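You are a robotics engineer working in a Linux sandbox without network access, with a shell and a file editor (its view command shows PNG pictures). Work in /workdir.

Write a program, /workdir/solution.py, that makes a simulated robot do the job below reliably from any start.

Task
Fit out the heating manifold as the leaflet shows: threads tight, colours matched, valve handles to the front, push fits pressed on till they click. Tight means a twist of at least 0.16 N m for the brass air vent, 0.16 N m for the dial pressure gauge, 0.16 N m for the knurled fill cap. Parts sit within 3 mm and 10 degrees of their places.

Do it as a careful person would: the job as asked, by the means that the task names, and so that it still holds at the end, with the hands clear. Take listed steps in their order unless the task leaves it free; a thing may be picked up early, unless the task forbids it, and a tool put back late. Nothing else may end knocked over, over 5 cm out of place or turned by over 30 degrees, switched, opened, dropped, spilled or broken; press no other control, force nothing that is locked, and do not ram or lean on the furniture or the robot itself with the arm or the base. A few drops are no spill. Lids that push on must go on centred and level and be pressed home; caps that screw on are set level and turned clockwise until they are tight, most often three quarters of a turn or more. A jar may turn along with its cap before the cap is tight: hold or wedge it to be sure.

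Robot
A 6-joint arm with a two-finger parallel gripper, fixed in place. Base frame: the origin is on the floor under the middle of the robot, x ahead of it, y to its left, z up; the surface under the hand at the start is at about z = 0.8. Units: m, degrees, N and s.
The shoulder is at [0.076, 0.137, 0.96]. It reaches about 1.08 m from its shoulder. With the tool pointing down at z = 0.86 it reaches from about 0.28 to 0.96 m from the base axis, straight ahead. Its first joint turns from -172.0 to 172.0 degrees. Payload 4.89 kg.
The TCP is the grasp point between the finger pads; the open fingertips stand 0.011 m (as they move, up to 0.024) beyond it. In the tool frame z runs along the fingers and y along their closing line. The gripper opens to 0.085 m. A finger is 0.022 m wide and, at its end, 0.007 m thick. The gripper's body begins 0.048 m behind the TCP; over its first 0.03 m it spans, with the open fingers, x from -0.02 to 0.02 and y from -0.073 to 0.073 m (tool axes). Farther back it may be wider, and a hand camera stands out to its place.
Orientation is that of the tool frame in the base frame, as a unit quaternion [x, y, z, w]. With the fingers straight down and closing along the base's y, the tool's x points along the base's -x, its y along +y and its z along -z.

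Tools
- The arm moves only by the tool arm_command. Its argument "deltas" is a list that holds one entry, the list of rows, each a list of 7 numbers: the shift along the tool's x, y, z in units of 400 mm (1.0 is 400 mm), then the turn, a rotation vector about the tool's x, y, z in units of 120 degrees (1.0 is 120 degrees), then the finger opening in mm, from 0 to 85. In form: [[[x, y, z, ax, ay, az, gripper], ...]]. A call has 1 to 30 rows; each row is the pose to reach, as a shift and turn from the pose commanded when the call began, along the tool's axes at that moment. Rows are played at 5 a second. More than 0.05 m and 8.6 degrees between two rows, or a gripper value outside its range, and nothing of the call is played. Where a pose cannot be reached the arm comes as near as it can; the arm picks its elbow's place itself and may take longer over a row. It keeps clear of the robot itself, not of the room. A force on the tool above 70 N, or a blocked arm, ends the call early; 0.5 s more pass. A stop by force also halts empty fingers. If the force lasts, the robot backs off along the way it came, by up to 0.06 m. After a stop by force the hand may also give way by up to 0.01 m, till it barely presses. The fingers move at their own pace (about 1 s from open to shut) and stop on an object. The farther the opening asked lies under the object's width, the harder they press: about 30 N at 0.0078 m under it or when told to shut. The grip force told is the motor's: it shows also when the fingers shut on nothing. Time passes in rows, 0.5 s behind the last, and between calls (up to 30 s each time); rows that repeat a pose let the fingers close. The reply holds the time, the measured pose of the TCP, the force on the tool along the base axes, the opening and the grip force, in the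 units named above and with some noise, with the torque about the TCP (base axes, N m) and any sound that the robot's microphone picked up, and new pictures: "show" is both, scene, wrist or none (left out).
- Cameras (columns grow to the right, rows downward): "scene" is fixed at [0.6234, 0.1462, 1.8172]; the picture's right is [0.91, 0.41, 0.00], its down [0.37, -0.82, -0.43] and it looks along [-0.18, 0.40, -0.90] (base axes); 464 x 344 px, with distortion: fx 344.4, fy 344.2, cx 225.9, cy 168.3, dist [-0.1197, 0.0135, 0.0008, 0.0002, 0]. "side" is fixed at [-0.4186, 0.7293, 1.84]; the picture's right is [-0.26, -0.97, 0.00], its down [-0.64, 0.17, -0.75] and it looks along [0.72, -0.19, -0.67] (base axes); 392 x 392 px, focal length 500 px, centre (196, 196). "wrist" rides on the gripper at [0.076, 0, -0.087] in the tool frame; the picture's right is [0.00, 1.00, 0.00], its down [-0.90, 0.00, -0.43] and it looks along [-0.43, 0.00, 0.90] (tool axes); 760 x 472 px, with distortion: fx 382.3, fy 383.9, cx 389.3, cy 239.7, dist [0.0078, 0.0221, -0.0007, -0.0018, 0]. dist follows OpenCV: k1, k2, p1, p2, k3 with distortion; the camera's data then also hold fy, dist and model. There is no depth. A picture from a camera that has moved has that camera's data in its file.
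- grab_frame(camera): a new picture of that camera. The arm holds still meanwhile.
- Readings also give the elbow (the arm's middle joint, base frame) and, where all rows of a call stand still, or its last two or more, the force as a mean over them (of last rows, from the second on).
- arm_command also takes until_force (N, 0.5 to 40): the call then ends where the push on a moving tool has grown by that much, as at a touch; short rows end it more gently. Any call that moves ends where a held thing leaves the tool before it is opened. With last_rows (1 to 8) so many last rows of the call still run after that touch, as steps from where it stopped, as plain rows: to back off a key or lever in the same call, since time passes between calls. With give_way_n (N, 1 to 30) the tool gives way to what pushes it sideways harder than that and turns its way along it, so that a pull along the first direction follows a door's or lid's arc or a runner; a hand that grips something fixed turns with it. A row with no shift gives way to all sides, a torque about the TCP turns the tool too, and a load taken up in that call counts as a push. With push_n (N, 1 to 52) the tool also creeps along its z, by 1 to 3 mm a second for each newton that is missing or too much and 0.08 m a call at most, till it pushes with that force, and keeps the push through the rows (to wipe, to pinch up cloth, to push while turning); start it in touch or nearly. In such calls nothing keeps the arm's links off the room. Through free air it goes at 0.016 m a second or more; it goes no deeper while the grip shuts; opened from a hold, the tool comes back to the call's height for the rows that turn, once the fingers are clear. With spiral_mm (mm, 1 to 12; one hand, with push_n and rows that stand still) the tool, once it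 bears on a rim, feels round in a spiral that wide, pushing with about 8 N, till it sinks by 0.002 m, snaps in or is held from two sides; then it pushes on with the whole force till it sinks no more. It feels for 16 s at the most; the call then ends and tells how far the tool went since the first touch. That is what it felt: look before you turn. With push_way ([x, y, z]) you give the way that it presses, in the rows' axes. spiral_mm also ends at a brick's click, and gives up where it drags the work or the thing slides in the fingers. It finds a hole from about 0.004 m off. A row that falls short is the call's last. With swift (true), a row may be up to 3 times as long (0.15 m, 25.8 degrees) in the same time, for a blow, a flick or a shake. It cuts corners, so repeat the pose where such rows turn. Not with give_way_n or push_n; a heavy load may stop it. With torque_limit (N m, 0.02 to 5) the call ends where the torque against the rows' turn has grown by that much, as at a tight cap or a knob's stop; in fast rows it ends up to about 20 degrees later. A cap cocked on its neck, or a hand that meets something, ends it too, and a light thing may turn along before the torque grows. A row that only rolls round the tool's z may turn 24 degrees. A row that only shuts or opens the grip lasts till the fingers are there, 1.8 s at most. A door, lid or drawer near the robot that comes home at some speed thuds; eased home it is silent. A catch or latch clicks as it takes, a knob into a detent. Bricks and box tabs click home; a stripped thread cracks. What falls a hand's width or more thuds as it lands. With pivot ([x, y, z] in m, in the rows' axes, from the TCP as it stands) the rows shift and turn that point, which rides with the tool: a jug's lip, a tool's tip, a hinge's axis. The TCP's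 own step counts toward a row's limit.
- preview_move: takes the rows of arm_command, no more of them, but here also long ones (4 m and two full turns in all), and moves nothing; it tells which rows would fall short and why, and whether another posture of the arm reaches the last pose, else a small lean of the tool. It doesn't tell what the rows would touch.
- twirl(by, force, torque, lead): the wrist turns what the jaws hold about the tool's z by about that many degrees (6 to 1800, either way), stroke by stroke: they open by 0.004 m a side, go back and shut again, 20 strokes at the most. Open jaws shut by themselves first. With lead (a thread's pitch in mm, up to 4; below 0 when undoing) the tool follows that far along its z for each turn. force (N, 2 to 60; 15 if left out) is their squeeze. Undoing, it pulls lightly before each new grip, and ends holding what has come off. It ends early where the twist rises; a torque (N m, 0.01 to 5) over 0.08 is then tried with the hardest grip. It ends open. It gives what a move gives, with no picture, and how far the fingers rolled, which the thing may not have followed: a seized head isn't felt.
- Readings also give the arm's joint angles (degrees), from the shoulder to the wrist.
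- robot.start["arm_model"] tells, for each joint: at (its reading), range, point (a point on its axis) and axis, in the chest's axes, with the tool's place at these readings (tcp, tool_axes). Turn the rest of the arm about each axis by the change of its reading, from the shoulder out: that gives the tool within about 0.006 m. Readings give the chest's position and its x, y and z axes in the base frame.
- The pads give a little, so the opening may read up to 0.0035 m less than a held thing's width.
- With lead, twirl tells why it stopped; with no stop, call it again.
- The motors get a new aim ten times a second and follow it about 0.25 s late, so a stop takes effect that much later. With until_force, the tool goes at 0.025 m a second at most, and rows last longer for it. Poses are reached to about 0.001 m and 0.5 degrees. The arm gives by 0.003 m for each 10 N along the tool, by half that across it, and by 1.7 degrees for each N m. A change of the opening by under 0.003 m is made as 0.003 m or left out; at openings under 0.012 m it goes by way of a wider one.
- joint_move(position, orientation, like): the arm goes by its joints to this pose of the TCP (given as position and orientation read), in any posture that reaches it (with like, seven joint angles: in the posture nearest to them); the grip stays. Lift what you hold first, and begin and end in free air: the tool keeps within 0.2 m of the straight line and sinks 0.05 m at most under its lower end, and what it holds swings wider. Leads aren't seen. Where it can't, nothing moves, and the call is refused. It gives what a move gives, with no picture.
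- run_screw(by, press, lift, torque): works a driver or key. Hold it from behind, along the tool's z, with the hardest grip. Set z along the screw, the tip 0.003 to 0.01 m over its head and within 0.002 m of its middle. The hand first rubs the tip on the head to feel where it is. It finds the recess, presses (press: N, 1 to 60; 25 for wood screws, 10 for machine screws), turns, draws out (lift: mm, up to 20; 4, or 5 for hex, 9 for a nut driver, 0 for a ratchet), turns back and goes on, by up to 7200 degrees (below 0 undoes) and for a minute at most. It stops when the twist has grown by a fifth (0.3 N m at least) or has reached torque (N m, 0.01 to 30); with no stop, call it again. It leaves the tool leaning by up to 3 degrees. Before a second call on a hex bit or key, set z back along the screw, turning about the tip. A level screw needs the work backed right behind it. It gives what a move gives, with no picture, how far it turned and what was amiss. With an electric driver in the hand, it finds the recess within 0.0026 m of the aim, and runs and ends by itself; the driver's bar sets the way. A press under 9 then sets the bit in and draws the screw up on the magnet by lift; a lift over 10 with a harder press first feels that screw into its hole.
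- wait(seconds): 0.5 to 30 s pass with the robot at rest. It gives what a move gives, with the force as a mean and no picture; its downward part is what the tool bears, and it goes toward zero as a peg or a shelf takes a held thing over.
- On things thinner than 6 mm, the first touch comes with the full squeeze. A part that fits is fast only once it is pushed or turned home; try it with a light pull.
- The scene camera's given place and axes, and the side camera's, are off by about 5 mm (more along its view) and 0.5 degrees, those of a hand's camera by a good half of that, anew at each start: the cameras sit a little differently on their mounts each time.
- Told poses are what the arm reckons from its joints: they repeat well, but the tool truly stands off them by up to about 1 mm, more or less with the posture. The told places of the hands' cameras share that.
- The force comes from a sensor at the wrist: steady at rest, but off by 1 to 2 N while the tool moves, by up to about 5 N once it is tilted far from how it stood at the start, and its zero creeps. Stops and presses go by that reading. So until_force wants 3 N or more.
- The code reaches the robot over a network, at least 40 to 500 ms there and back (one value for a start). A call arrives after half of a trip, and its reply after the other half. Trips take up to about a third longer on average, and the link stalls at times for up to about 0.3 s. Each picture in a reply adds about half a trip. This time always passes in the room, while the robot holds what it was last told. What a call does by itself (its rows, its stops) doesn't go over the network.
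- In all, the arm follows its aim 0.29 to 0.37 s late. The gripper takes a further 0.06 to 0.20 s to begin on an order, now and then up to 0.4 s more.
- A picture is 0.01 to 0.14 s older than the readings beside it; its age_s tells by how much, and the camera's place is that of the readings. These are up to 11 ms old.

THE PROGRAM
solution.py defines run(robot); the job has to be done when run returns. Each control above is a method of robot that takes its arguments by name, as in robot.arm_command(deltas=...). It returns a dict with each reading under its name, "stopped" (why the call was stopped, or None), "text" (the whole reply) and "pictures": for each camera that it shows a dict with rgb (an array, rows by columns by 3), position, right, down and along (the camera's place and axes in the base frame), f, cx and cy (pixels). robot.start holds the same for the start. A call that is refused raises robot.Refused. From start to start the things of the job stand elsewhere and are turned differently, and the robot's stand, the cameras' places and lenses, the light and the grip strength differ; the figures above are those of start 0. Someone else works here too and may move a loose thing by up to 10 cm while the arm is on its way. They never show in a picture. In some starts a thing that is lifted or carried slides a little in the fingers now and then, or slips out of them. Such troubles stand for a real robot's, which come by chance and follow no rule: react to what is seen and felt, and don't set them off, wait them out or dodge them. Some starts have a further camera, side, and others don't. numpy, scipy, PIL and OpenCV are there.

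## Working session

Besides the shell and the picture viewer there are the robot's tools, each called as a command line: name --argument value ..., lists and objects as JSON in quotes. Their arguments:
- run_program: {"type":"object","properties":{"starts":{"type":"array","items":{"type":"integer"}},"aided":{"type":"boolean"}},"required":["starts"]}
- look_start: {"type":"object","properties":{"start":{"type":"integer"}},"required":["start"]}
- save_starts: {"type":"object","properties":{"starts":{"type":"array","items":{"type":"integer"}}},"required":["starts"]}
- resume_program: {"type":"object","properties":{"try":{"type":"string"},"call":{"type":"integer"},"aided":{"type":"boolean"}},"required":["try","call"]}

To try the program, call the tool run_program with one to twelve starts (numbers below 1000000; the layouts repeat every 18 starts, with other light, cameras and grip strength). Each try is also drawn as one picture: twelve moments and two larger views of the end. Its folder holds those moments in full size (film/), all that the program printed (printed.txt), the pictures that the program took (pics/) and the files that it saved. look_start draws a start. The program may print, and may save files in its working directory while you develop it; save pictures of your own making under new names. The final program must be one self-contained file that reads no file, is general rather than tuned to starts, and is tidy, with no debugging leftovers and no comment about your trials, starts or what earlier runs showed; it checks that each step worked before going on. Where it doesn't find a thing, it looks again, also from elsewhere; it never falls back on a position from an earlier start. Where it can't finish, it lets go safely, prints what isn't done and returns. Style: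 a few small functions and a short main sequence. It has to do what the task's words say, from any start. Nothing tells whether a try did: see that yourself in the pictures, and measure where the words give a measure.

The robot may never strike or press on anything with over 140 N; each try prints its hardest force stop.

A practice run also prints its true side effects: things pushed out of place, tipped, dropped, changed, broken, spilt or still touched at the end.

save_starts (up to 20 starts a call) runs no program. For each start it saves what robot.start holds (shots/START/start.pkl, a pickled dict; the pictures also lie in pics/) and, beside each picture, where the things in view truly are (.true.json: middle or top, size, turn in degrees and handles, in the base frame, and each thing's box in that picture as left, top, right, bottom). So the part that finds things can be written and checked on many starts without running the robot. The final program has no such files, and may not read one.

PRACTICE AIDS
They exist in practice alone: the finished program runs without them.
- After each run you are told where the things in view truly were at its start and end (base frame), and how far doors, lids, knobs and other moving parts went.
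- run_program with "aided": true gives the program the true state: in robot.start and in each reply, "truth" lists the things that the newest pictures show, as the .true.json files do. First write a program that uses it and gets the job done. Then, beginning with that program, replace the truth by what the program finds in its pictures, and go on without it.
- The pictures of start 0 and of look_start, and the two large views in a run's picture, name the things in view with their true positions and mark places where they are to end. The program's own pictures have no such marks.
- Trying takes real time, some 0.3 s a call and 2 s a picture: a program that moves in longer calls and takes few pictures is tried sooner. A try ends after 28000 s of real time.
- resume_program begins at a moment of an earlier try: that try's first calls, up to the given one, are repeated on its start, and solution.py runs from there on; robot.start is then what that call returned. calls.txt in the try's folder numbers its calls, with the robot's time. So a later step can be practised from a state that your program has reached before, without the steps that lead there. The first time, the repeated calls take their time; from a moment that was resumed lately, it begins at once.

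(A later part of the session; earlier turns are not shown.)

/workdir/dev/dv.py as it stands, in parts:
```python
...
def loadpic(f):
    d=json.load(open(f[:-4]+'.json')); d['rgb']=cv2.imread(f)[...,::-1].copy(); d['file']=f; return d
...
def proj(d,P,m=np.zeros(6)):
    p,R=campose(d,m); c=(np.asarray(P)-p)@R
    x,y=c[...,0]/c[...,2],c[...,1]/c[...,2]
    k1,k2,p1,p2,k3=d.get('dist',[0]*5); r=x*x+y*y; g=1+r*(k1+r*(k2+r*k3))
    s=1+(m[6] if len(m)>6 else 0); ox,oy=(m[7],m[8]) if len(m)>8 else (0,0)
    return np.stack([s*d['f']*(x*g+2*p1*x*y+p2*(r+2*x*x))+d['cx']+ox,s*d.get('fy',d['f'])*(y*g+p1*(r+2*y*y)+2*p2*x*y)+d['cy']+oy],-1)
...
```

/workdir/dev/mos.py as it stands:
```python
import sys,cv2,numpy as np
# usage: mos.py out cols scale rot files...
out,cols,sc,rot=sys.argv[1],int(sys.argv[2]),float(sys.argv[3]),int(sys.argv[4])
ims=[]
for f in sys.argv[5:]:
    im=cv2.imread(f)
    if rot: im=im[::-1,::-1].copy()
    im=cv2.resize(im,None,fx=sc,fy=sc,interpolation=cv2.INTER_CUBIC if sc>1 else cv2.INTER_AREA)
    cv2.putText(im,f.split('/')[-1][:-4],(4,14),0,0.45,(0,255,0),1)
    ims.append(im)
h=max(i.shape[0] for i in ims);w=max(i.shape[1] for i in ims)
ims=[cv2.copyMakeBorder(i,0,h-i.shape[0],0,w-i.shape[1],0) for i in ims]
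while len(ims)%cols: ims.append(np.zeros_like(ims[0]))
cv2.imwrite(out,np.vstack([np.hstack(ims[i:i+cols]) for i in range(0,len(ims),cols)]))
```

run_program --starts '[8]' --aided true

```text
start 8: the program ran to its end; ended at 330 s after 162 calls; force stops 0; side effects: none; picture: runs/006_start8/film.png
truly, at the start (base frame, m): brass air vent middle [0.203, 0.647, 0.825], turned -1.0 degrees; dial pressure gauge middle [0.147, 0.744, 0.831], turned -149.0 degrees; knurled fill cap middle [0.444, 0.368, 0.817], turned 53.0 degrees; red push fit valve middle [0.231, 0.743, 0.839], turned -45.0 degrees; blue push fit valve middle [0.28, 0.793, 0.839], turned -45.0 degrees; yellow push fit valve middle [0.181, 0.694, 0.839], turned -45.0 degrees; red banded pipe tail middle [0.64, 0.421, 0.854], turned -45.0 degrees; blue banded pipe tail middle [0.562, 0.343, 0.854], turned -45.0 degrees; yellow banded pipe tail middle [0.601, 0.382, 0.854], turned -45.0 degrees; white push fit cap middle [0.419, 0.325, 0.822], turned 31.0 degrees; white push fit cap middle [0.503, 0.353, 0.822], turned 116.0 degrees; white push fit cap middle [0.551, 0.282, 0.822], turned -102.0 degrees; heating manifold middle [0.421, 0.562, 0.851], turned -45.0 degrees; manifold kit board middle [0.396, 0.538, 0.819], turned -45.0 degrees; manifold leaflet middle [0.574, 0.736, 0.933], turned -48.0 degrees; arbor press ram middle [0.781, 0.456, 0.99], slid to -0.0 (shut 0.0, open 0.04)
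truly, at the end (base frame, m): brass air vent middle [0.203, 0.65, 0.825], turned 86.0 degrees; dial pressure gauge middle [0.147, 0.744, 0.831], turned -149.0 degrees; knurled fill cap middle [0.522, 0.46, 0.881], turned 52.0 degrees; red push fit valve middle [0.354, 0.62, 0.903], turned -44.0 degrees; blue push fit valve middle [0.28, 0.793, 0.839], turned -45.0 degrees; yellow push fit valve middle [0.181, 0.694, 0.839], turned -45.0 degrees; red banded pipe tail middle [0.359, 0.625, 0.958], turned -45.0 degrees; blue banded pipe tail middle [0.562, 0.343, 0.854], turned -45.0 degrees; yellow banded pipe tail middle [0.601, 0.382, 0.854], turned -45.0 degrees; white push fit cap middle [0.359, 0.625, 0.996], turned 31.0 degrees; white push fit cap middle [0.502, 0.353, 0.822], turned 116.0 degrees; white push fit cap middle [0.551, 0.283, 0.822], turned -102.0 degrees; heating manifold middle [0.42, 0.563, 0.851], turned -45.0 degrees; manifold kit board middle [0.396, 0.538, 0.819], turned -45.0 degrees; manifold leaflet middle [0.574, 0.736, 0.933], turned -48.0 degrees; drill driver chuck middle [0.16, 0.882, 1.007], turned to -0.0 degrees (shut 0.0, open 360.0)
truly, parts that move: arbor press ram slides from 0 (shut) to 40 (open) mm: -0 at the start, -0 to -0 on the way, -0 at the end; drill driver chuck turns from 0 (shut) to 360 (open) degrees: -0 at the start, -0 to -0 on the way, -0 at the end; drill driver direction switch slides from 0 (shut) to 8 (open) mm: 0 at the start, 0 to 0 on the way, 0 at the end; laser level switch turns from -8 (shut) to 8 (open) degrees: -8 at the start, -8 to -8 on the way, -8 at the end; drill driver battery release button slides from 0 (shut) to 4 (open) mm: -0 at the start, -0 to -0 on the way, -0 at the end; smoke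 detector test button slides from 0 (shut) to 4 (open) mm: -0 at the start, -0 to -0 on the way, -0 at the end; fluted dowel slides from 0 (shut) to 25 (open) mm: 0 at the start, 0 to 0 on the way, 0 at the end
0.18 -0.8 ] [-0.04  0.11 -0.33]
   err [0.52 0.28 0.2 ] [0.06 0.15 0.18]
   err [-0.68  0.38  0.1 ] [0.06 0.15 0.18]
   [0.3586, 0.6233, 1.0047] [0.36, 0.03, -0.41] None
   [0.3585, 0.6235, 1.0025] [0.21, -0.24, -0.14] None
   [0.3583, 0.6232, 1.0007] [1.55, 0.45, -0.16] None
   [0.3581, 0.6231, 0.9998] [0.58, 0.17, 2.04] None
   [0.3581, 0.6232, 0.9997] [0.19, -0.16, 5.9] None
   [0.3581, 0.6232, 0.9996] [-0.02, -0.43, 9.79] None
   [0.3583, 0.6234, 0.9994] [0.01, -0.54, 13.54] None
   [0.3585, 0.6233, 0.9984] [1.94, -0.8, 15.68] snap
   [0.3585, 0.6233, 0.9983] [1.65, -0.96, 19.88] None
   [0.3588, 0.6236, 0.9972] [1.57, -0.7, 21.52] None
   [0.3589, 0.6238, 0.9955] [0.97, -0.43, 21.73] None
   [0.359, 0.6235, 0.9938] [0.92, 0.26, 21.77] None
   [0.3591, 0.6236, 0.9916] [1.05, -1.62, 21.28] None
   [0.3591, 0.6236, 0.9894] [0.63, 0.11, 21.68] None
   [0.3591, 0.6237, 0.9875] [1.02, -1.47, 21.43] None
   [0.3591, 0.6236, 0.9855] [0.78, -0.23, 21.69] None
   T red banded pipe tail [0.359, 0.624, 0.958] -45.0 0 [0.913, 1.003]
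   exact 2 0.88 0.57
grip | time: 289.7 | position: [0.4184, 0.3243, 0.837] | force: [0.1, 0.5, -0.5] | mean force: [0.06, 0.48, -0.37] | wrist_torque: [-0.07, 0.0, 0.03] | gripper_width: 0.0249 | grasp_force: 34.2
   err [ 0.22 -0.02  0.3 ] [-0.09  0.21  0.18]
   err [ 0.22 -0.02  0.3 ] [-0.09  0.21  0.18]
   err [ 0.02  0.08 -0.7 ] [-0.02 -0.26 -0.33]
   err [ 0.02 -0.02  0.2 ] [-0.02 -0.26  0.18]
   [0.3581, 0.6234, 1.0234] [0.93, 0.32, -0.43] None
   [0.3582, 0.6231, 1.0215] [0.35, 0.26, -0.7] None
   [0.3582, 0.6234, 1.0191] [0.27, 0.18, -0.83] None
   [0.3584, 0.6234, 1.0173] [0.43, -0.15, -0.78] None
   [0.3584, 0.6233, 1.0153] [0.17, 0.06, -0.21] None
   [0.3583, 0.6233, 1.013] [0.29, 0.06, -0.21] None
   [0.3581, 0.6233, 1.0121] [0.34, -0.07, 1.75] None
   [0.3582, 0.6234, 1.0119] [0.17, -0.29, 5.61] None
   [0.3586, 0.6235, 1.0109] [0.69, -0.64, 8.49] snap
   [0.3585, 0.6235, 1.0109] [1.47, -1.23, 11.36] None
   [0.3584, 0.6235, 1.0109] [1.45, -1.66, 15.23] None
   [0.3584, 0.6236, 1.0109] [1.06, -2.0, 18.8] None
   [0.3586, 0.6238, 1.0108] [1.0, -2.33, 21.09] None
   [0.3588, 0.6236, 1.0081] [0.98, -1.43, 21.14] None
   [0.3591, 0.624, 1.0063] [0.71, -2.42, 21.74] None
   [0.3589, 0.624, 1.0045] [0.82, -2.15, 21.56] None
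   T white push fit cap [0.359, 0.625, 0.996] 31.0 0 [0.983, 1.009]
   T white push fit cap [0.502, 0.353, 0.822] 116.0 0 [0.809, 0.835]
   T white push fit cap [0.551, 0.283, 0.822] -102.0 0 [0.809, 0.835]
```

```bash
cd /workdir; head -66 runs/006_start8/printed.txt | cut -c1-420
```

```text
['stopped', 'text', 'time', 'position', 'orientation', 'force', 'wrist_torque', 'gripper_width', 'grasp_force', 'joint angles', 'elbow', 'chest position', 'chest axes', 'truth', 'pictures', 'arm_model']
   exact 2 0.3 0.39
grip | time: 13.9 | position: [0.4425, 0.368, 0.8369] | force: [0.4, -0.2, 0.3] | mean force: [0.53, -0.06, 0.22] | wrist_torque: [0.02, 0.02, 0.04] | gripper_width: 0.0264 | grasp_force: 32.1
   err [-0.33 -0.07 -0.2 ] [0.36 0.03 0.03]
   err [ 0.87  0.23 -0.5 ] [-0.11 -0.04  0.13]
   err [-0.03 -0.07  0.5 ] [-0.11 -0.04  0.13]
   err [-0.03 -0.07  0.2 ] [-0.11 -0.04 -0.44]
spiral | time: 32.9 | position: [0.5224, 0.458, 0.9047] | force: [-0.2, -0.9, -0.5] | mean force: [0.39, -0.95, 5.97] | wrist_torque: [0.09, 0.04, 0.05] | gripper_width: 0.0268 | grasp_force: 31.8 | the tool went since the first touch: [-0.0004, -0.0005, -0.0003] | stopped in row 10: it sank and bears again, or is held from two sides; the commanded pose is now the measured one
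   T knurled fill cap [0.523, 0.46, 0.886] 51.0 0 [0.877, 0.894]
['stopped', 'text', 'time', 'position', 'orientation', 'force', 'mean force', 'wrist_torque', 'gripper_width', 'grasp_force', 'joint angles', 'elbow', "joints allow a turn about the tool's z of", 'the tool went since the first touch', 'chest position', 'chest axes', 'stopped in row 10', 'truth', 'pictures']
twirl | time: 85.9 | position: [0.5231, 0.4584, 0.9027] | force: [0.4, 0.2, -0.7] | mean force: [0.26, 0.22, -0.64] | wrist_torque: [-0.02, 0.04, 0.02] | gripper_width: 0.0405 | grasp_force: 0.1 | fingers rolled: 720.0 | strokes: 6
   T knurled fill cap [0.523, 0.46, 0.882] 49.0 0 [0.874, 0.891]
twirl | time: 124.6 | position: [0.5233, 0.459, 0.9021] | force: [-0.3, 0.1, -0.3] | mean force: [-0.31, -0.04, -0.36] | wrist_torque: [-0.01, -0.07, 0.01] | gripper_width: 0.0405 | grasp_force: 0.1 | fingers rolled: 341.0 | strokes: 5 | stopped: the twist at the wrist rose to the torque asked for
   T knurled fill cap [0.523, 0.46, 0.881] 53.0 0 [0.872, 0.889]
0 -21.8 [-0.01, -0.07, 0.21] [-0.25, -0.16, -0.31] None None
1 -20.6 [0.0, -0.04, 0.24] [0.22, -0.14, 0.03] None None
2 -19.6 [-0.12, -0.03, 0.27] [0.27, 0.26, -0.36] None None
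3 -18.7 [-0.05, -0.14, 0.26] [-0.31, -0.24, -0.48] None None
4 -17.7 [0.02, 0.06, 0.19] [0.59, -0.21, -0.33] None None
5 -16.9 [-0.04, 0.01, 0.33] [0.7, -0.09, -0.4] None None
6 -15.9 [0.02, -0.05, 0.34] [0.73, -0.14, -0.74] None None
7 -14.9 [-0.04, -0.03, 0.36] [0.59, 0.12, -0.43] None None
8 -13.9 [-0.05, -0.08, 0.26] [0.47, -0.2, -0.54] None None
9 -12.9 [0.06, -0.09, 0.33] [0.26, -0.48, -0.46] None None
10 -12.0 [0.01, 0.03, 0.34] [0.57, -0.16, -0.46] None None
11 -11.0 [0.02, 0.0, 0.31] [0.75, -0.33, -0.27] None None
12 -10.0 [0.04, 0.01, 0.32] [0.75, -0.78, -0.12] None None
13 -9.0 [0.02, -0.04, 0.3] [0.45, -0.48, -0.16] None None
14 -8.1 [0.04, -0.1, 0.33] [0.36, -0.15, -0.57] None None
15 -6.6 [0.05, -0.03, 0.29] [2.13, -0.48, -0.33] None None
16 -5.7 [0.02, 0.08, 0.29] [0.89, -0.42, -0.34] None None
17 -4.7 [0.06, -0.03, 0.28] [0.14, -0.35, -0.35] None None
18 -3.6 [-0.05, -0.09, 0.24] [1.45, -0.4, -0.2] None None
19 -3.0 [-0.06, 0.0, 0.29] [0.45, -0.17, -0.26] None None
20 -2.0 [-0.03, -0.01, 0.24] [0.33, -0.07, -0.36] None None
21 -0.8 [-0.05, 0.0, 0.26] [0.38, 0.04, -0.52] None None
22 0.4 [0.03, 0.02, 0.22] [0.19, -0.41, -0.75] None None
23 1.0 [0.02, -0.02, 0.23] [0.08, -0.44, -0.37] None None
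   T knurled fill cap [0.523, 0.46, 0.881] 52.0 0 [0.872, 0.889]
   exact 2 0.94 0.38
grip | time: 177.9 | position: [0.2349, 0.7478, 0.8714] | force: [0.7, -1.2, 0.4] | mean force: [0.47, -0.62, 0.34] | wrist_torque: [0.06, -0.14, 0.01] | gripper_width: 0.026 | grasp_force: 34.6
   err [ 0.32  0.38 -0.5 ] [ 0.    0.   -0.33]
   err [0.32 0.28 0.3 ] [0.   0.   0.18]
   err [ 0.12 -0.62  0.2 ] [0.   0.   0.18]
   err [ 0.02  0.58 -0.2 ] [ 0.    0.   -0.33]
   [0.3584, 0.6234, 0.9483] [1.61, -1.33, 4.15] None
   [0.3584, 0.6234, 0.9456] [1.08, -0.51, 3.43] None
   [0.3585, 0.6232, 0.9434] [2.02, -0.17, 3.62] None
   [0.3587, 0.6234, 0.9421] [0.57, -0.87, 5.23] None
   [0.3585, 0.6234, 0.9418] [1.37, -1.14, 7.09] None
   [0.3584, 0.6233, 0.9412] [1.21, -1.56, 10.57] None
   [0.3584, 0.6233, 0.9405] [1.16, -1.9, 13.33] None
   [0.3587, 0.6233, 0.9398] [1.11, -2.37, 16.52] None
   [0.3591, 0.6238, 0.9391] [0.54, -2.73, 19.18] None
   [0.359, 0.6236, 0.9351] [1.06, -3.24, 16.19] snap
   [0.359, 0.6236, 0.9351] [0.55, -3.97, 20.03] None
   [0.359, 0.6236, 0.935] [0.22, -4.28, 22.54] None
   [0.3591, 0.6237, 0.9344] [-0.12, -4.87, 26.12] None
   [0.3591, 0.6237, 0.9341] [-0.57, -5.43, 30.51] None
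   [0.3591, 0.6237, 0.934] [-1.01, -6.05, 34.41] None
   [0.3591, 0.6237, 0.934] [-1.42, -6.68, 38.14] None
   exact 2 0.3 0.32
grip | time: 233.0 | position: [0.6388, 0.4213, 0.8945] | force: [0.0, -0.1, 0.1] | mean force: [-0.08, 0.13, -0.14] | wrist_torque: [-0.02, -0.03, 0.03] | gripper_width: 0.0147 | grasp_force: 34.0
   err [0.32 0.28 0.8 ] [ 0.03 -0.36  0.18]
   err [-0.58  0.18 -0.8 ] [-0.04  0.11 -0.33]
   err [0.52 0.28 0.2 ] [0.06 0.15 0.18]
```

```bash
cd /workdir
mkdir -p dev/src; cat > dev/src/00_head.py <<'EOF'
"""Fit out a heating manifold: screw in vent, gauge and fill cap, then press on valves, tails and caps.

Poses are 4 x 4 matrices in the base frame, often stacked. The manifold's frame lies on its base plate, x along the
ports and y away from the labels. A part's frame lies in the middle of its foot, z along its axis.
"""
from dataclasses import dataclass, field

import cv2
import numpy as np
from scipy.optimize import least_squares
from scipy.spatial import cKDTree
from scipy.spatial.transform import Rotation

MM = 0.001
X, Y, Z = np.eye(3)


class Trouble(Exception):
    """A step did not work out."""


# ---------------------------------------------------------------- geometry

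def norm(v):
    return np.linalg.norm(v, axis=-1)


def unit(v):
    return v / np.maximum(norm(v), 1e-12)[..., None]


def dot(a, b):
    return (a * b).sum(-1)


def wrapped(degrees):
    return (degrees + 180) % 360 - 180


def angle(a, b):
    return np.degrees(np.arccos(np.clip(dot(unit(a), unit(b)), -1, 1)))


def frame(origin, x=X, z=Z):
    """The pose at origin with this z axis and its x axis as near to x as can be."""
    origin, x, z = np.broadcast_arrays(origin, x, unit(z))
    y = unit(np.cross(z, x))
    pose = np.zeros(origin.shape[:-1] + (4, 4))
    pose[..., :3, :] = np.stack([np.cross(y, z), y, z, origin], -1)
    pose[..., 3, 3] = 1
    return pose


def shift(vector):
    return frame(np.asarray(vector, float))


def turn(axis, degrees):
    return step(np.concatenate(np.broadcast_arrays(0 * X, np.radians(degrees)[..., None] * axis), -1))


def step(six):
    """The pose for a shift and a rotation vector."""
    pose = shift(six[..., :3])
    pose[..., :3, :3] = Rotation.from_rotvec(six[..., 3:].reshape(-1, 3)).as_matrix().reshape(six.shape[:-1] + (3, 3))
    return pose


def step_between(a, b):
    between = np.linalg.inv(a) @ b
    return np.r_[between[:3, 3], Rotation.from_matrix(between[:3, :3]).as_rotvec()]


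def place(pose, points):
    return points @ np.swapaxes(pose[..., :3, :3], -1, -2) + pose[..., None, :3, 3]


def local(pose, points):
    return (points - pose[..., None, :3, 3]) @ pose[..., :3, :3]


def origin(pose):
    return pose[..., :3, 3]


def axis(pose, index=2):
    return pose[..., :3, index]


def grid(*ranges):
    return np.stack(np.meshgrid(*ranges, indexing="ij"), -1).reshape(-1, len(ranges)).astype(float)


def around(count):
    """Unit vectors all round the z axis."""
    return axis(turn(Z, np.arange(count) * 360 / count), 0)


DOWN = frame(0 * X, Y * -1, -Z)  # fingers down, camera on the front side
EOF
cat > dev/src/10_arm.py <<'EOF'


# ---------------------------------------------------------------- the arm's shape

UPPER_ARM, FOREARM, SIDE_STEP, WRIST, HAND = 0.425, 0.392, 0.134, 0.100, 0.242
JOINT_LIMITS = np.array([[-165, -90, 14, -60, 22, -168], [165, 105, 150, 250, 158, 168]])


def joints_for(base, tool):
    """The joint angles for tool poses, elbow up; NaN where a pose is out of comfortable reach."""
    wrist = origin(tool) - HAND * axis(tool) - base
    with np.errstate(invalid="ignore"):
        pan = np.arctan2(wrist[..., 1], wrist[..., 0]) - np.arcsin(SIDE_STEP / norm(wrist[..., :2]))
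        ahead = np.stack([np.cos(pan), np.sin(pan), 0 * pan], -1)
        side = np.cross(Z, ahead)
        link = unit(np.cross(axis(tool), side))
        out, up = dot(wrist - WRIST * link, ahead), (wrist - WRIST * link)[..., 2]
        elbow = np.arccos((out ** 2 + up ** 2 - UPPER_ARM ** 2 - FOREARM ** 2) / (2 * UPPER_ARM * FOREARM))
        lift = np.arctan2(out, up) - np.arctan2(FOREARM * np.sin(elbow), UPPER_ARM + FOREARM * np.cos(elbow))
        pitch = lift + elbow + np.arctan2(link[..., 2], dot(link, ahead))
        swing = np.arccos(np.clip(dot(axis(tool), side), -1, 1))
        roll = np.arctan2(dot(link, axis(tool, 1)), -dot(link, axis(tool, 0)))
    joints = np.degrees(np.stack([pan, lift, elbow, pitch, swing, roll], -1))
    within = ((joints >= JOINT_LIMITS[0]) & (joints <= JOINT_LIMITS[1])).all(-1)
    return np.where(within[..., None], joints, np.nan)


def links_at(base, joints):
    """The poses of the elbow, the two wrist joints and the tool."""
    pan, lift, elbow, pitch, swing, roll = np.moveaxis(joints, -1, 0)
    at_elbow = shift(base) @ turn(Z, pan) @ turn(Y, lift) @ shift(UPPER_ARM * Z) @ turn(Y, elbow)
    at_pitch = at_elbow @ shift(FOREARM * Z) @ turn(Y, -pitch)
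    at_swing = at_pitch @ shift(WRIST * X + SIDE_STEP * Y) @ turn(X, 90 - swing)
    return at_elbow, at_pitch, at_swing, at_swing @ turn(Y, 180) @ shift(HAND * Z) @ turn(Z, roll)


def tip_length(opening):
    """How far the fingertips stand beyond the TCP."""
    return np.sqrt(0.0572 ** 2 - (opening / 2 - 0.0049) ** 2) - 0.0325


def hand_balls(opening):
    """Balls (x, y, z, radius) in the tool frame that fill fingers, gripper and camera."""
    finger = [(x, 3.7, -z, 4.2) for x in (-7.5, 0, 7.5) for z in (3.7, 10, 17, 24, 31)]
    finger += [(x, y, -z, 7.5) for x in (-7, 7) for y, z in ((8, 34), (16, 43), (26, 51), (8, 47))]
    finger = np.array(finger) * MM + [0, opening / 2, tip_length(opening), 0]
    knuckle = np.array([(x, y + k * opening / MM, z, 13) for x in (-7, 7)
                        for y, k, z in ((30, 0.36, -45), (42, 0.22, -60), (45, 0.12, -78), (12, 0.3, -55))]) * MM
    body = [(0, 0, z, 41) for z in (-100, -125, -150, -180, -210)]
    camera = [(50, 0, -125, 22), (80, 0, -108, 30)]
    half = np.vstack([finger, knuckle])
    return np.vstack([half, half * [1, -1, 1, 1], np.array(body + camera) * MM])


def arm_balls(base, joints, balls):
    """The centres and radii of the given balls on the tool and of balls along wrist and forearm."""
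    at_elbow, at_pitch, at_swing, tool = links_at(base, joints)
    centres = [place(tool, balls[:, :3]), place(at_elbow, np.outer([0.1, 0.17, 0.24, 0.31], Z)),
               place(at_pitch, np.outer([-0.02, 0.04, 0.09, 0.134], Y)), place(at_swing, np.outer([-0.05, 0], X))]
    return np.concatenate(centres, -2), np.r_[balls[:, 3], np.full(10, 0.058)]
EOF
cat > dev/build.sh <<'EOF'
#!/bin/bash
# build.sh [extra file]: concatenates src into solution.py (and lib.py for offline tests)
cd /workdir; cat dev/src/*.py > dev/lib.py; cat dev/src/*.py $1 > solution.py
EOF
chmod +x dev/build.sh; dev/build.sh; cd dev; cat > t_kin.py <<'EOF'
from lib import *
import re,dv
base=np.array([0.06,0,0.96])
for p,q,j in [([0.4274,0.5691,1.1057],[-0.373,0.896,0.092,0.225],[46.0,11.4,94.0,133.5,90.6,0.7]),([0.5547,0.0792,1.1734],[-0.001,1,0,0],[-6.5,-1.1,86.7,85.6,90,-6.5])]:
    T=shift(p);T[:3,:3]=Rotation.from_quat(q).as_matrix()
    J=joints_for(base,T);print(J.round(1),j,abs(links_at(base,J)[3]-T).max())
from base import tool,V
T=shift([0.425,0.563,1.041]);T[:3,:3]=Rotation.from_euler('z',135,degrees=True).as_matrix()@tool(-V,15)
J=joints_for(base,T);print(J.round(1),'[49.6, 20.4, 84.5, 114.7, 101.5, -131.1]',abs(links_at(base,J)[3]-T).max())
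m=np.load('ba8.npy')[4:10]
ims=[]
for n,w in ((34,0.064),(44,0.026),(89,0.015)):
    d=dv.loadpic(f'../runs/005_start8/pics/{n:03d}_wrist.png')
    C=frame(np.array(d['position']),np.array(d['right']),np.array(d['along']))
    T=C@np.linalg.inv(frame(np.array([0.076,0,-0.087]),Y,np.array([-0.4305,0,0.9026])))
    B=hand_balls(w);P=place(T,B[:,:3]);im=d['rgb'][...,::-1].copy()
    im=np.clip((im/255.)**0.6*255,0,255).astype(np.uint8)
    for p,r in zip(P,B[:,3]):
        z=local(C,p[None])[0,2]
        if z>0.04: cv2.circle(im,tuple(dv.proj(d,p,m).astype(int).tolist()),int(382*r/z),(0,255,0),1)
    ims.append(im[::-1,::-1][:200])
cv2.imwrite('../v/a.png',np.vstack(ims))
EOF
python3 t_kin.py; ls ../runs/005_start8/film
```

```text
[ 45.9  11.5  94.  133.6  90.5   0.6] [46.0, 11.4, 94.0, 133.5, 90.6, 0.7] 6.106226635438361e-16
[-6.4 -1.1 86.6 85.5 90.  -6.5] [-6.5, -1.1, 86.7, 85.6, 90, -6.5] 5.554060060305003e-16
[  49.7   20.3   84.6  114.8  101.4 -131.3] [49.6, 20.4, 84.5, 114.7, 101.5, -131.1] 2.9255988118061257e-16
00_0s.png
01_12s.png
02_19s.png
03_31s.png
04_149s.png
05_178s.png
06_189s.png
07_210s.png
08_234s.png
09_273s.png
10_288s.png
11_315s.png
```

View /workdir/v/a.png

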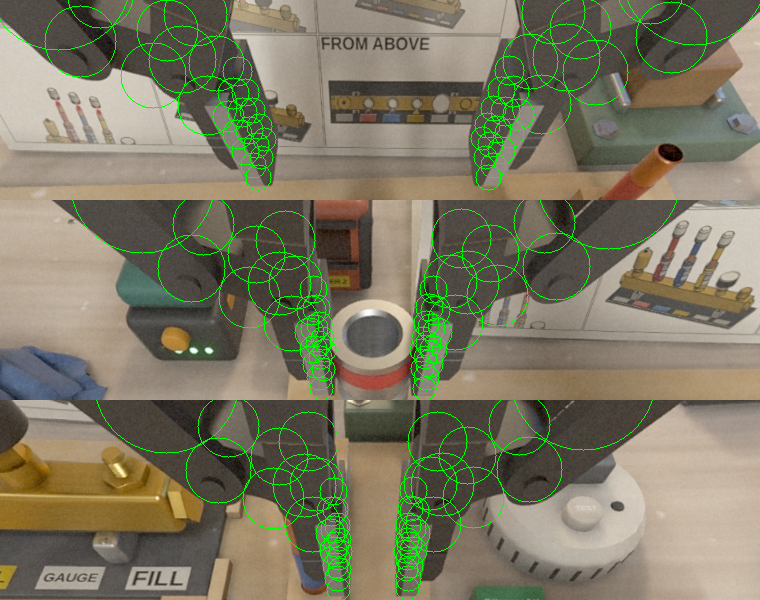

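View /workdir/runs/006_start8/film.png

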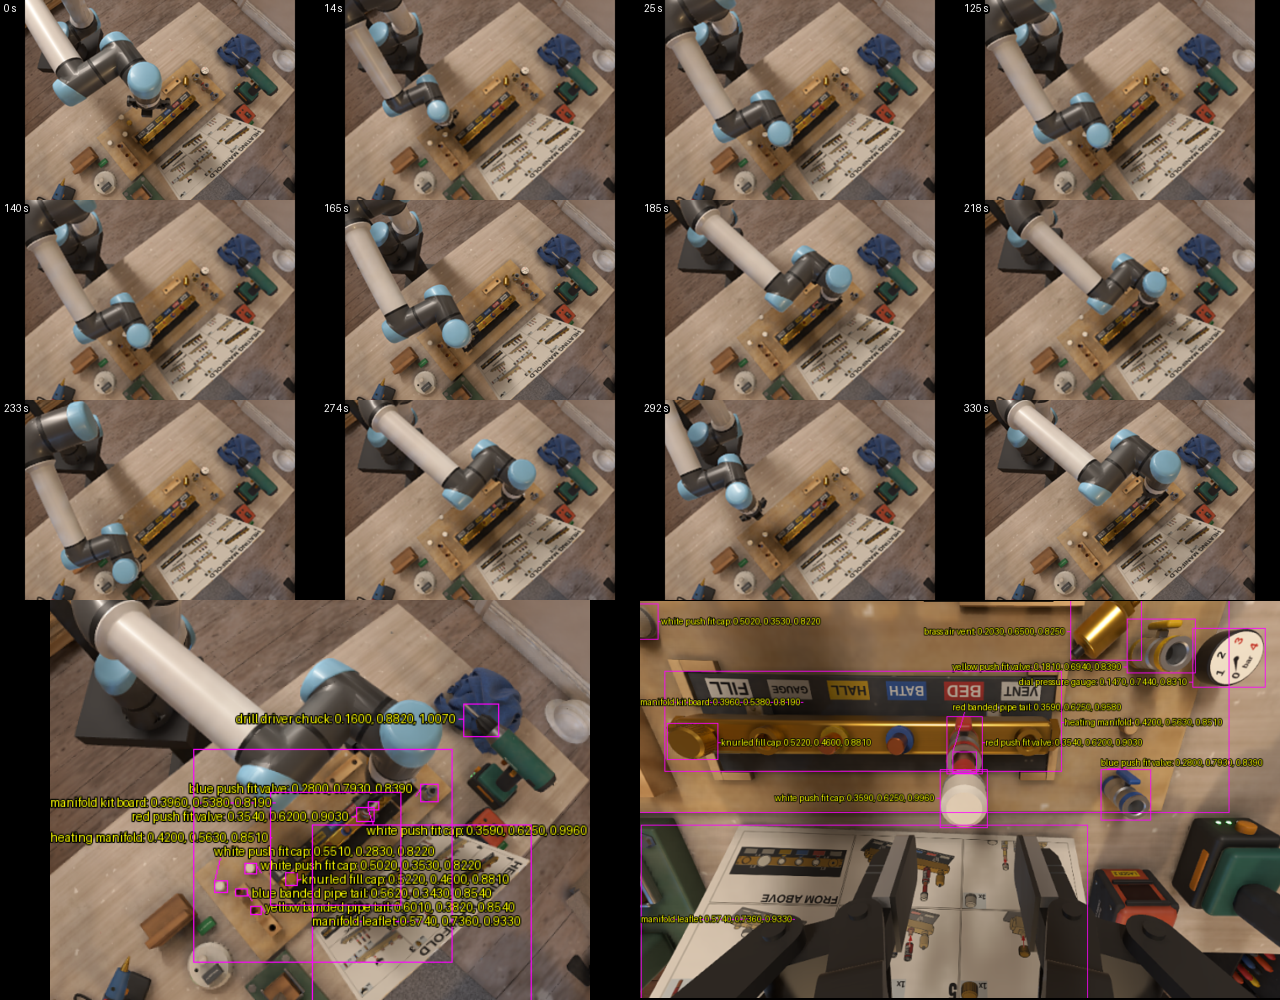

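```bash
cd /workdir; cat > dev/src/20_view.py <<'EOF'


# ---------------------------------------------------------------- pictures

class View:
    """A picture with its camera. mount corrects the told camera pose; the hand's balls mark what the hand hides."""

    def __init__(self, picture, mount=np.eye(4), tool=None, opening=0.0):
        self.told = frame(np.array(picture["position"]), np.array(picture["right"]), np.array(picture["along"]))
        self.focal = np.array([picture["f"], picture.get("fy", picture["f"])])
        self.centre = np.array([picture["cx"], picture["cy"]])
        self.lens = picture.get("dist", np.zeros(5))
        self.camera, self.tool, self.opening = self.told @ mount, tool, opening
        self.rgb = cv2.GaussianBlur(np.float32(picture["rgb"]), (0, 0), 0.7)
        self.free = np.zeros(self.rgb.shape[:2], np.uint8)
        self.free[3:-3, 3:-3] = 1
        if tool is not None:
            balls = hand_balls(opening)
            centres = place(tool, balls[:, :3])
            for pixel, depth, radius in zip(self.project(centres), local(self.camera, centres)[:, 2], balls[:, 3]):
                if depth > 0.04:
                    cv2.circle(self.free, np.int32(pixel).tolist(), int(self.focal[0] * radius / depth), 0, -1)

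    def project(self, points, camera=None):
        seen = (points - origin(self.camera if camera is None else camera)) @ (
            self.camera if camera is None else camera)[:3, :3]
        x, y = np.moveaxis(np.clip(seen[..., :2] / np.maximum(seen[..., 2:], 1e-6), -1.5, 1.5), -1, 0)
        k1, k2, p1, p2, k3 = self.lens
        r = x * x + y * y
        gain = 1 + r * (k1 + r * (k2 + r * k3)) + 2 * p1 * y + 2 * p2 * x
        return np.stack([x * gain + p2 * r, y * gain + p1 * r], -1) * self.focal + self.centre


def sample(image, pixels):
    """The image's values at pixel positions of any shape; zero outside."""
    flat = np.float32(pixels).reshape(-1, 2)
    rows = np.pad(flat, ((0, 1024 - len(flat) % 1024), (0, 0))).reshape(-1, 1024, 2)
    values = cv2.remap(image, rows, None, cv2.INTER_LINEAR)
    return values.reshape(-1, *image.shape[2:])[:len(flat)].reshape(*pixels.shape[:-1], *image.shape[2:])


def tones(rgb):
    """Brightness, redness and warmth on a logarithmic scale, so that shade changes only the first."""
    r, g, b = np.moveaxis(np.log(rgb + 8), -1, 0)
    return np.stack([(r + g + b) / 3, r - g, g - b], -1)
EOF
cat > dev/src/30_manifold.py <<'EOF'


# ---------------------------------------------------------------- the manifold

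TABLE, BOARD = -15.5 * MM, -6.5 * MM  # heights in the manifold's frame
PORTS = (np.arange(6) - 2.5) * 58 * MM
LABEL_Y, LABEL_HALF = -36 * MM, np.array([20, 9]) * MM
LABEL_COLOURS = [(125, 118, 108)] + [(135, 55, 50), (60, 80, 115), (120, 90, 20)] + [(125, 118, 108)] * 2
PLATE_COLOUR = (45, 43, 42)


def label_strip(pixel):
    """The row of labels as it looks from above."""
    x, y = np.meshgrid(np.arange(-0.174, 0.1741, pixel), np.arange(-0.012, 0.0121, pixel))
    strip = np.full(x.shape + (3,), PLATE_COLOUR, np.float32)
    for port, colour in zip(PORTS, LABEL_COLOURS):
        strip[(abs(x - port) < LABEL_HALF[0]) & (abs(y) < LABEL_HALF[1])] = colour
    return cv2.GaussianBlur(strip, (0, 0), 0.7)


def match_labels(view, middle, reach, yaws, pixel):
    """The best match of the label strip within reach of middle: its score and the manifold's pose."""
    weights = np.float32([1, 2, 1.5])
    strip, steps = tones(label_strip(pixel)) * weights, np.arange(-reach - 0.18, reach + 0.18, pixel)
    picture = tones(cv2.GaussianBlur(view.rgb, (0, 0), 0.8)) * weights
    flat = np.stack(np.broadcast_arrays(steps, steps[abs(steps) < reach + 0.02, None], 0), -1)
    best = (-1, None)
    for yaw in yaws:
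        plane = shift(middle) @ turn(Z, yaw)
        scores = cv2.matchTemplate(sample(picture, view.project(place(plane, flat))), strip, cv2.TM_CCOEFF_NORMED)
        _, score, _, (column, row) = cv2.minMaxLoc(scores)
        if score > best[0]:
            found = flat[row + len(strip) // 2, column + strip.shape[1] // 2]
            best = (score, plane @ shift(found - LABEL_Y * Y))
    return best


def spot_manifold(view, height):
    """Searches a whole picture for the manifold: the score and its pose."""
    eye, along = origin(view.camera), axis(view.camera)
    middle = eye + along * (height - eye[2]) / min(along[2], -0.3)
    score, pose = match_labels(view, middle, 0.5, np.arange(0, 360, 4.0), 4 * MM)
    yaw = np.degrees(np.arctan2(pose[1, 0], pose[0, 0]))
    return match_labels(view, origin(pose @ shift(LABEL_Y * Y)), 0.02, yaw + np.arange(-4, 4.1, 0.5), 2 * MM)
EOF
dev/build.sh; cd dev; cat > t_spot.py <<'EOF'
from lib import *
import pickle,json,time
def truthM(i):
    for c in ('scene','side','wrist'):
        for t in json.load(open(f'../shots/{i}/pics/000_{c}.true.json'))['things']:
            if t['name']=='red banded pipe tail': return np.array(t['centre'][:2])+[-0.219,0.142]
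for i in range(18):
    s=pickle.load(open(f'../shots/{i}/start.pkl','rb'));o=[]
    t=time.time()
    for c in ('scene','side','wrist'):
        sc,T=spot_manifold(View(s['pictures'][c]),0.8155)
        o.append(f"{c} {sc:.2f} {((T[:2,3]-truthM(i))*1000).round()} {np.degrees(np.arctan2(T[1,0],T[0,0])):.1f}")
    print(i,' | '.join(o),round(time.time()-t,1))
EOF
python3 t_spot.py
```

```text
0 scene 0.88 [-1. -5.] -44.5 | side 0.86 [-5.  2.] -45.0 | wrist 0.52 [ 83. -73.] 22.5 7.9
1 scene 0.87 [ 8. -4.] -45.0 | side 0.84 [-5. -2.] -45.0 | wrist 0.52 [ 93. -72.] 16.0 7.1
2 scene 0.88 [-3.  7.] -45.0 | side 0.84 [-9.  7.] -44.5 | wrist 0.53 [-302.    3.] -79.5 7.7
3 scene 0.76 [11. -5.] -45.0 | side 0.81 [ 2. -3.] -45.0 | wrist 0.88 [-7. -3.] -45.0 7.5
4 scene 0.89 [-4. -2.] -45.0 | side 0.88 [-6.  2.] -45.0 | wrist 0.91 [-7. -3.] -45.0 7.4
5 scene 0.88 [8. 6.] -44.5 | side 0.87 [-2. -0.] -45.0 | wrist 0.41 [-172.  -59.] 102.5 7.9
6 scene 0.87 [ 2. 11.] -44.5 | side 0.87 [-11.   1.] -45.0 | wrist 0.66 [ 3. -0.] -45.0 7.2
7 scene 0.89 [ 7. -2.] -45.0 | side 0.86 [13.  3.] -44.5 | wrist 0.49 [ 78. -80.] 51.0 6.9
8 scene 0.78 [-7. -3.] -45.0 | side 0.84 [1. 2.] -44.5 | wrist 0.55 [ 44. -85.] 74.5 7.0
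9 scene 0.87 [-3.  9.] -45.0 | side 0.87 [-3. -2.] -45.0 | wrist 0.42 [ 436. -497.] 139.0 6.5
10 scene 0.88 [ 6. 11.] -45.5 | side 0.86 [-3. -4.] -45.0 | wrist 0.50 [ 32. -35.] 36.0 6.4
11 scene 0.85 [-6.  1.] -45.0 | side 0.81 [-15.  -4.] -44.5 | wrist 0.77 [-2. -1.] -45.0 6.8
12 scene 0.88 [-10.  10.] -45.0 | side 0.85 [1. 6.] -45.0 | wrist 0.50 [-173.  216.] -163.0 7.2
13 scene 0.86 [9. 4.] -45.5 | side 0.88 [-0. -2.] -45.0 | wrist 0.91 [-3. -5.] -44.5 7.2
14 scene 0.82 [-3.  4.] -45.0 | side 0.74 [-8. -3.] -45.5 | wrist 0.88 [-6.  2.] -45.5 7.4
15 scene 0.86 [-3.  1.] -44.5 | side 0.85 [-3. -2.] -44.5 | wrist 0.81 [-1. -2.] -45.0 7.4
16 scene 0.87 [4. 8.] -44.5 | side 0.85 [0. 2.] -44.5 | wrist 0.53 [ 75. -69.] 39.5 7.0
17 scene 0.87 [ 4. 11.] -45.0 | side 0.83 [ 3. 11.] -45.0 | wrist 0.48 [-66.  60.] 64.0 6.9
```

```bash
cd /workdir; df -h . | tail -1; du -sh runs; cat > dev/src/60_motion.py <<'EOF'


# ---------------------------------------------------------------- moving

CAMERA_AT, CAMERA_ALONG = np.array([0.076, 0, -0.087]), unit(np.array([-0.43, 0, 0.90]))
NO_BALLS = np.zeros((0, 4))


class Room:
    """What the arm must keep clear of: the bench top and a cloud of points on the things that stand on it."""

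    def __init__(self, bench, points):
        self.bench, self.tree = bench, cKDTree(np.vstack([points, -Z]))

    def floor(self, points, margin=0.0):
        """The height of the board or the table under the points."""
        at = local(self.bench, points)
        on_board = (abs(at[..., 0]) < 0.33 + margin) & (abs(at[..., 1] + 0.035) < 0.14 + margin)
        return origin(self.bench)[2] + np.where(on_board, BOARD, TABLE)

    def gaps(self, centres, radii):
        """How far each set of balls stays from the things, and from the bench top."""
        things = np.minimum(self.tree.query(centres, distance_upper_bound=0.1)[0], 0.1) - radii
        return things.min(-1), (centres[..., 2] - radii - self.floor(centres, 0.003)).min(-1)


class Arm:
    """The robot's calls, in terms of poses."""

    def __init__(self, robot):
        self.robot, self.reply = robot, robot.start
        self.base = np.add(robot.start["chest position"], robot.start["arm_model"]["point"][0])
        self.opening = min(self.width, 85 * MM)
        self.mount = np.eye(4)
        self.load = NO_BALLS

    @property
    def pose(self):
        pose = shift(self.reply["position"])
        pose[:3, :3] = Rotation.from_quat(self.reply["orientation"]).as_matrix()
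        return pose

    @property
    def joints(self):
        return np.delete(self.reply["joint angles"], 2)

    @property
    def width(self):
        return self.reply["gripper_width"]

    def rows(self, steps, **options):
        """Plays shifts and turns, given in the tool's axes."""
        scale = np.repeat([1 / 0.4, 3 / (2 * np.pi)], 3)
        rows = [[*(six * scale).tolist(), round(self.opening / MM, 2)] for six in steps]
        self.reply = self.robot.arm_command(deltas=[rows], **options)
        return self.reply

    def hold(self, count=2, **options):
        return self.rows(np.zeros((count, 6)), **options)

    def grip(self, opening):
        self.opening = float(np.clip(opening, 0, 85 * MM))
        self.hold(3)

    def follow(self, poses, **options):
        """Goes through the poses; tells whether it came to the end of them."""
        for first in range(0, len(poses), 30):
            if self.rows([step_between(self.pose, pose) for pose in poses[first:first + 30]], **options)["stopped"]:
                return False
        return True

    def move(self, goal, pace=0.02, **options):
        """Goes straight to the goal, so many metres a row."""
        way = step_between(self.pose, goal)
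        count = int(max(norm(way[:3]) / pace, norm(way[3:]) / np.radians(6))) + 1
        return self.follow(self.pose @ step(np.outer(np.arange(1, count + 1) / count, way)), **options)

    def look(self):
        return View(self.hold(1, show="wrist")["pictures"]["wrist"], self.mount, self.pose, self.width)

    def gaps(self, room, joints, opening=None):
        balls = hand_balls(self.width if opening is None else opening)
        return room.gaps(*arm_balls(self.base, joints, np.vstack([balls, self.load])))

    def raised(self, joints, height, inward):
        """The joints with the tool at least this high and drawn in toward the base, more so if reach demands it."""
        pose = links_at(self.base, joints)[3]
        outward = unit((origin(pose) - self.base) * [1, 1, 0])
        moves = max(height - pose[2, 3], 0) * Z - np.outer(inward + np.arange(0, 0.3, 0.02), outward)
        options = joints_for(self.base, shift(moves) @ pose)
        return next((option for option in options if np.isfinite(option[0])), joints)

    def between(self, stops):
        """Joint angles from stop to stop, close enough together to be played as rows."""
        fine = np.vstack([np.linspace(a, b, 200) for a, b in zip(stops, stops[1:])])
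        poses = links_at(self.base, fine)[3]
        turns = np.maximum(*(angle(axis(poses[1:], k), axis(poses[:-1], k)) for k in (0, 2)))
        effort = np.r_[0, np.cumsum(np.maximum(norm(np.diff(origin(poses), axis=0)) / 0.035, turns / 6))]
        marks = np.linspace(0, effort[-1], int(effort[-1]) + 2)[1:]
        return fine[np.minimum(np.searchsorted(effort, marks), len(fine) - 1)]

    def travel(self, room, goal):
        """Goes to the goal by the best of several ways over and round the things in the room."""
        start, end = self.joints, joints_for(self.base, goal)
        if np.isnan(end[0]):
            raise Trouble("a pose is out of reach")
        ways = [self.between([start, end])]
        for height in origin(room.bench)[2] + np.arange(0.1, 0.41, 0.06):
            up, down = self.raised(start, height, 0), self.raised(end, height, 0)
            ways.append(self.between([start, up, down, end]))
            ways.append(self.between([start, up, self.raised(start, height, 0.14), self.raised(end, height, 0.14),
                                      down, end]))
        gaps = [np.minimum(*self.gaps(room, way)) for way in ways]
        best = np.argmin([len(gap) + (np.maximum(0.035 - gap, 0) ** 2).sum() * 1e5 for gap in gaps])
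        options = {"until_force": 8} if gaps[best].min() < 4 * MM else {}
        if not self.follow(links_at(self.base, ways[best])[3], **options):
            raise Trouble("the way was blocked")

    def visit(self, room, target, distance, yaw=0, lean=0):
        """Takes a picture of the target, from nearer the base or farther away if the place asked for is no good."""
        wish = (shift(target - origin(room.bench)) @ room.bench @ turn(Z, yaw) @ DOWN @ turn(Y, lean))
        across = unit(np.cross(target - self.base, Z))
        tips, extras = grid(np.arange(0, 46, 5), np.arange(0, 0.21, 0.04)).T
        poses = (shift(target) @ turn(across, tips) @ shift(-target) @ wish
                 @ shift(-CAMERA_AT - np.outer(distance + extras, CAMERA_ALONG)))
        joints = joints_for(self.base, poses)
        for index in np.argsort(tips + 400 * extras):
            if np.isfinite(joints[index, 0]) and min(self.gaps(room, joints[index])) > 0.02:
                self.travel(room, poses[index])
                return [self.look()]
        return []
EOF
cat > dev/rec.py <<'EOF'


import pickle
META=[]
_look=Arm.look
TAG=['']
def look(self):
    v=_look(self)
    META.append(dict(tag=TAG[0],tool=v.tool,opening=v.opening,truth=self.reply.get('truth'),time=self.reply['time'],pos=np.array(self.reply['pictures']['wrist']['position'])))
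    pickle.dump(META,open('meta.pkl','wb'))
    return v
Arm.look=look
EOF
cat dev/rec.py > dev/x.py; cat >> dev/x.py <<'EOF'
def run(robot):
    arm=Arm(robot)
    score,bench=spot_manifold(View(robot.start['pictures']['scene']),0.8155)
    room=Room(bench,np.zeros((0,3)))
    at=lambda x,y,z=0: place(bench,np.array([[x,y,z]]))[0]
    TAG[0]='cal'
    for yaw,lean in [(0,0),(0,-25),(55,0),(110,10),(0,20),(-55,0),(-110,10)]:
        arm.visit(room,at(0,-0.02,0.03),0.33,yaw,lean)
    TAG[0]='survey'
    for x in np.linspace(-0.33,0.33,7): arm.visit(room,at(x,-0.06),0.46,0,12)
    for x in np.linspace(0.33,-0.33,7): arm.visit(room,at(x,-0.12),0.46,0,0)
    things={}
    for m in META:
        for t in m['truth']:
            if 'size' in t: things[(t['name'],tuple(np.round(t['centre'],2)))]=t
    pickle.dump((bench,list(things.values())),open('things.pkl','wb'))
    blocks=[((-0.47,-0.36),(0.0,0.25),(0,0.24)),((0.28,0.42),(0.13,0.3),(0,0.45)),((0.39,0.5),(-0.2,-0.05),(0,0.08)),((-0.2,0.3),(-0.05,0.05),(0.07,0.09)),((-0.28,-0.24),(-0.1,0.08),(0.04,0.06))]
    room=Room(bench,place(bench,np.vstack([grid(*[np.arange(a,b+0.001,0.02) for a,b in bl]) for bl in blocks])))
    for t in sorted(things.values(),key=lambda t:local(bench,np.array([t['centre']]))[0,0]):
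        n=t['name']
        if any(w in n for w in ('vent','gauge','cap')) or ('valve' in n and (t['tilt'] or 'red' in n)) or 'yellow band' in n:
            TAG[0]=n
            for yaw,lean in [(0,-5),(-45,5),(45,5)]: arm.visit(room,np.array(t['centre']),0.21,yaw,lean)
    print(len(META))
EOF
dev/build.sh dev/x.py
```

```text
/dev/vda        252G  1.5G   80G   2% /
68M	runs
```

run_program --starts '[14]' --aided true

```text
start 14: the program ran to its end; ended at 178 s after 90 calls; force stops 0; side effects: none; picture: runs/007_start14/film.png
truly, at the start (base frame, m): brass air vent middle [0.307, 0.63, 0.825], turned -88.0 degrees; dial pressure gauge middle [0.312, 0.528, 0.817], turned 32.0 degrees; knurled fill cap middle [0.398, 0.465, 0.813], turned -14.0 degrees; red push fit valve middle [0.373, 0.743, 0.839], turned -45.0 degrees; blue push fit valve middle [0.422, 0.793, 0.839], turned -45.0 degrees; yellow push fit valve middle [0.323, 0.694, 0.839], turned -45.0 degrees; red banded pipe tail middle [0.781, 0.421, 0.854], turned -45.0 degrees; blue banded pipe tail middle [0.704, 0.343, 0.854], turned -45.0 degrees; yellow banded pipe tail middle [0.742, 0.382, 0.854], turned -45.0 degrees; white push fit cap middle [0.524, 0.383, 0.822], turned -89.0 degrees; white push fit cap middle [0.626, 0.365, 0.822], turned 40.0 degrees; white push fit cap middle [0.571, 0.279, 0.812], turned -59.0 degrees; heating manifold middle [0.562, 0.562, 0.851], turned -45.0 degrees; manifold kit board middle [0.537, 0.537, 0.819], turned -45.0 degrees
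truly, at the end (base frame, m): brass air vent middle [0.307, 0.63, 0.825], turned -88.0 degrees; dial pressure gauge middle [0.312, 0.528, 0.817], turned 32.0 degrees; knurled fill cap middle [0.398, 0.465, 0.813], turned -14.0 degrees; red push fit valve middle [0.373, 0.743, 0.839], turned -45.0 degrees; blue push fit valve middle [0.422, 0.793, 0.839], turned -45.0 degrees; yellow push fit valve middle [0.323, 0.694, 0.839], turned -45.0 degrees; red banded pipe tail middle [0.781, 0.421, 0.854], turned -45.0 degrees; blue banded pipe tail middle [0.704, 0.343, 0.854], turned -45.0 degrees; yellow banded pipe tail middle [0.742, 0.382, 0.854], turned -45.0 degrees; white push fit cap middle [0.524, 0.383, 0.822], turned -89.0 degrees; white push fit cap middle [0.626, 0.365, 0.822], turned 40.0 degrees; white push fit cap middle [0.571, 0.279, 0.812], turned -59.0 degrees; green block battery middle [0.792, 0.255, 0.808], turned -45.0 degrees; arbor press ram middle [0.923, 0.456, 0.99], slid to -0.0 (shut 0.0, open 0.04); fluted dowel middle [0.923, 0.456, 0.882], slid to 0.0 (shut 0.0, open 0.025); smoke detector test button middle [0.868, 0.26, 0.834], slid to -0.0 (shut 0.0, open 0.004)
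truly, parts that move: drill driver chuck turns from 0 (shut) to 360 (open) degrees: -0 at the start, -0 to -0 on the way, -0 at the end; arbor press ram slides from 0 (shut) to 40 (open) mm: -0 at the start, -0 to -0 on the way, -0 at the end; drill driver trigger slides from 0 (shut) to 8 (open) mm: -0 at the start, -0 to -0 on the way, -0 at the end; drill driver battery release button slides from 0 (shut) to 4 (open) mm: -0 at the start, -0 to -0 on the way, -0 at the end; arbor press lever turns from 0 (shut) to 100 (open) degrees: -0 at the start, -0 to -0 on the way, -0 at the end; glue gun switch turns from -8 (shut) to 8 (open) degrees: -8 at the start, -8 to -8 on the way, -8 at the end; smoke detector test button slides from 0 (shut) to 4 (open) mm: -0 at the start, -0 to -0 on the way, -0 at the end; fluted dowel slides from 0 (shut) to 25 (open) mm: 0 at the start, 0 to 0 on the way, 0 at the end
45
```

```bash
cd /workdir; ls runs/007*
```

```text
calls.txt
film
film.png
meta.pkl
pics
printed.txt
solution.py
things.pkl
```

```bash
cd /workdir; P=runs/007_start14/pics; F=($(ls $P/*wrist.png)); python3 dev/mos.py v/a.png 3 0.66 1 ${F[1]} ${F[4]} ${F[7]} ${F[8]} ${F[11]} ${F[14]} ${F[21]} ${F[18]} ${F[15]} ${F[28]} ${F[29]} ${F[33]}
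```

```text
(no output)
```

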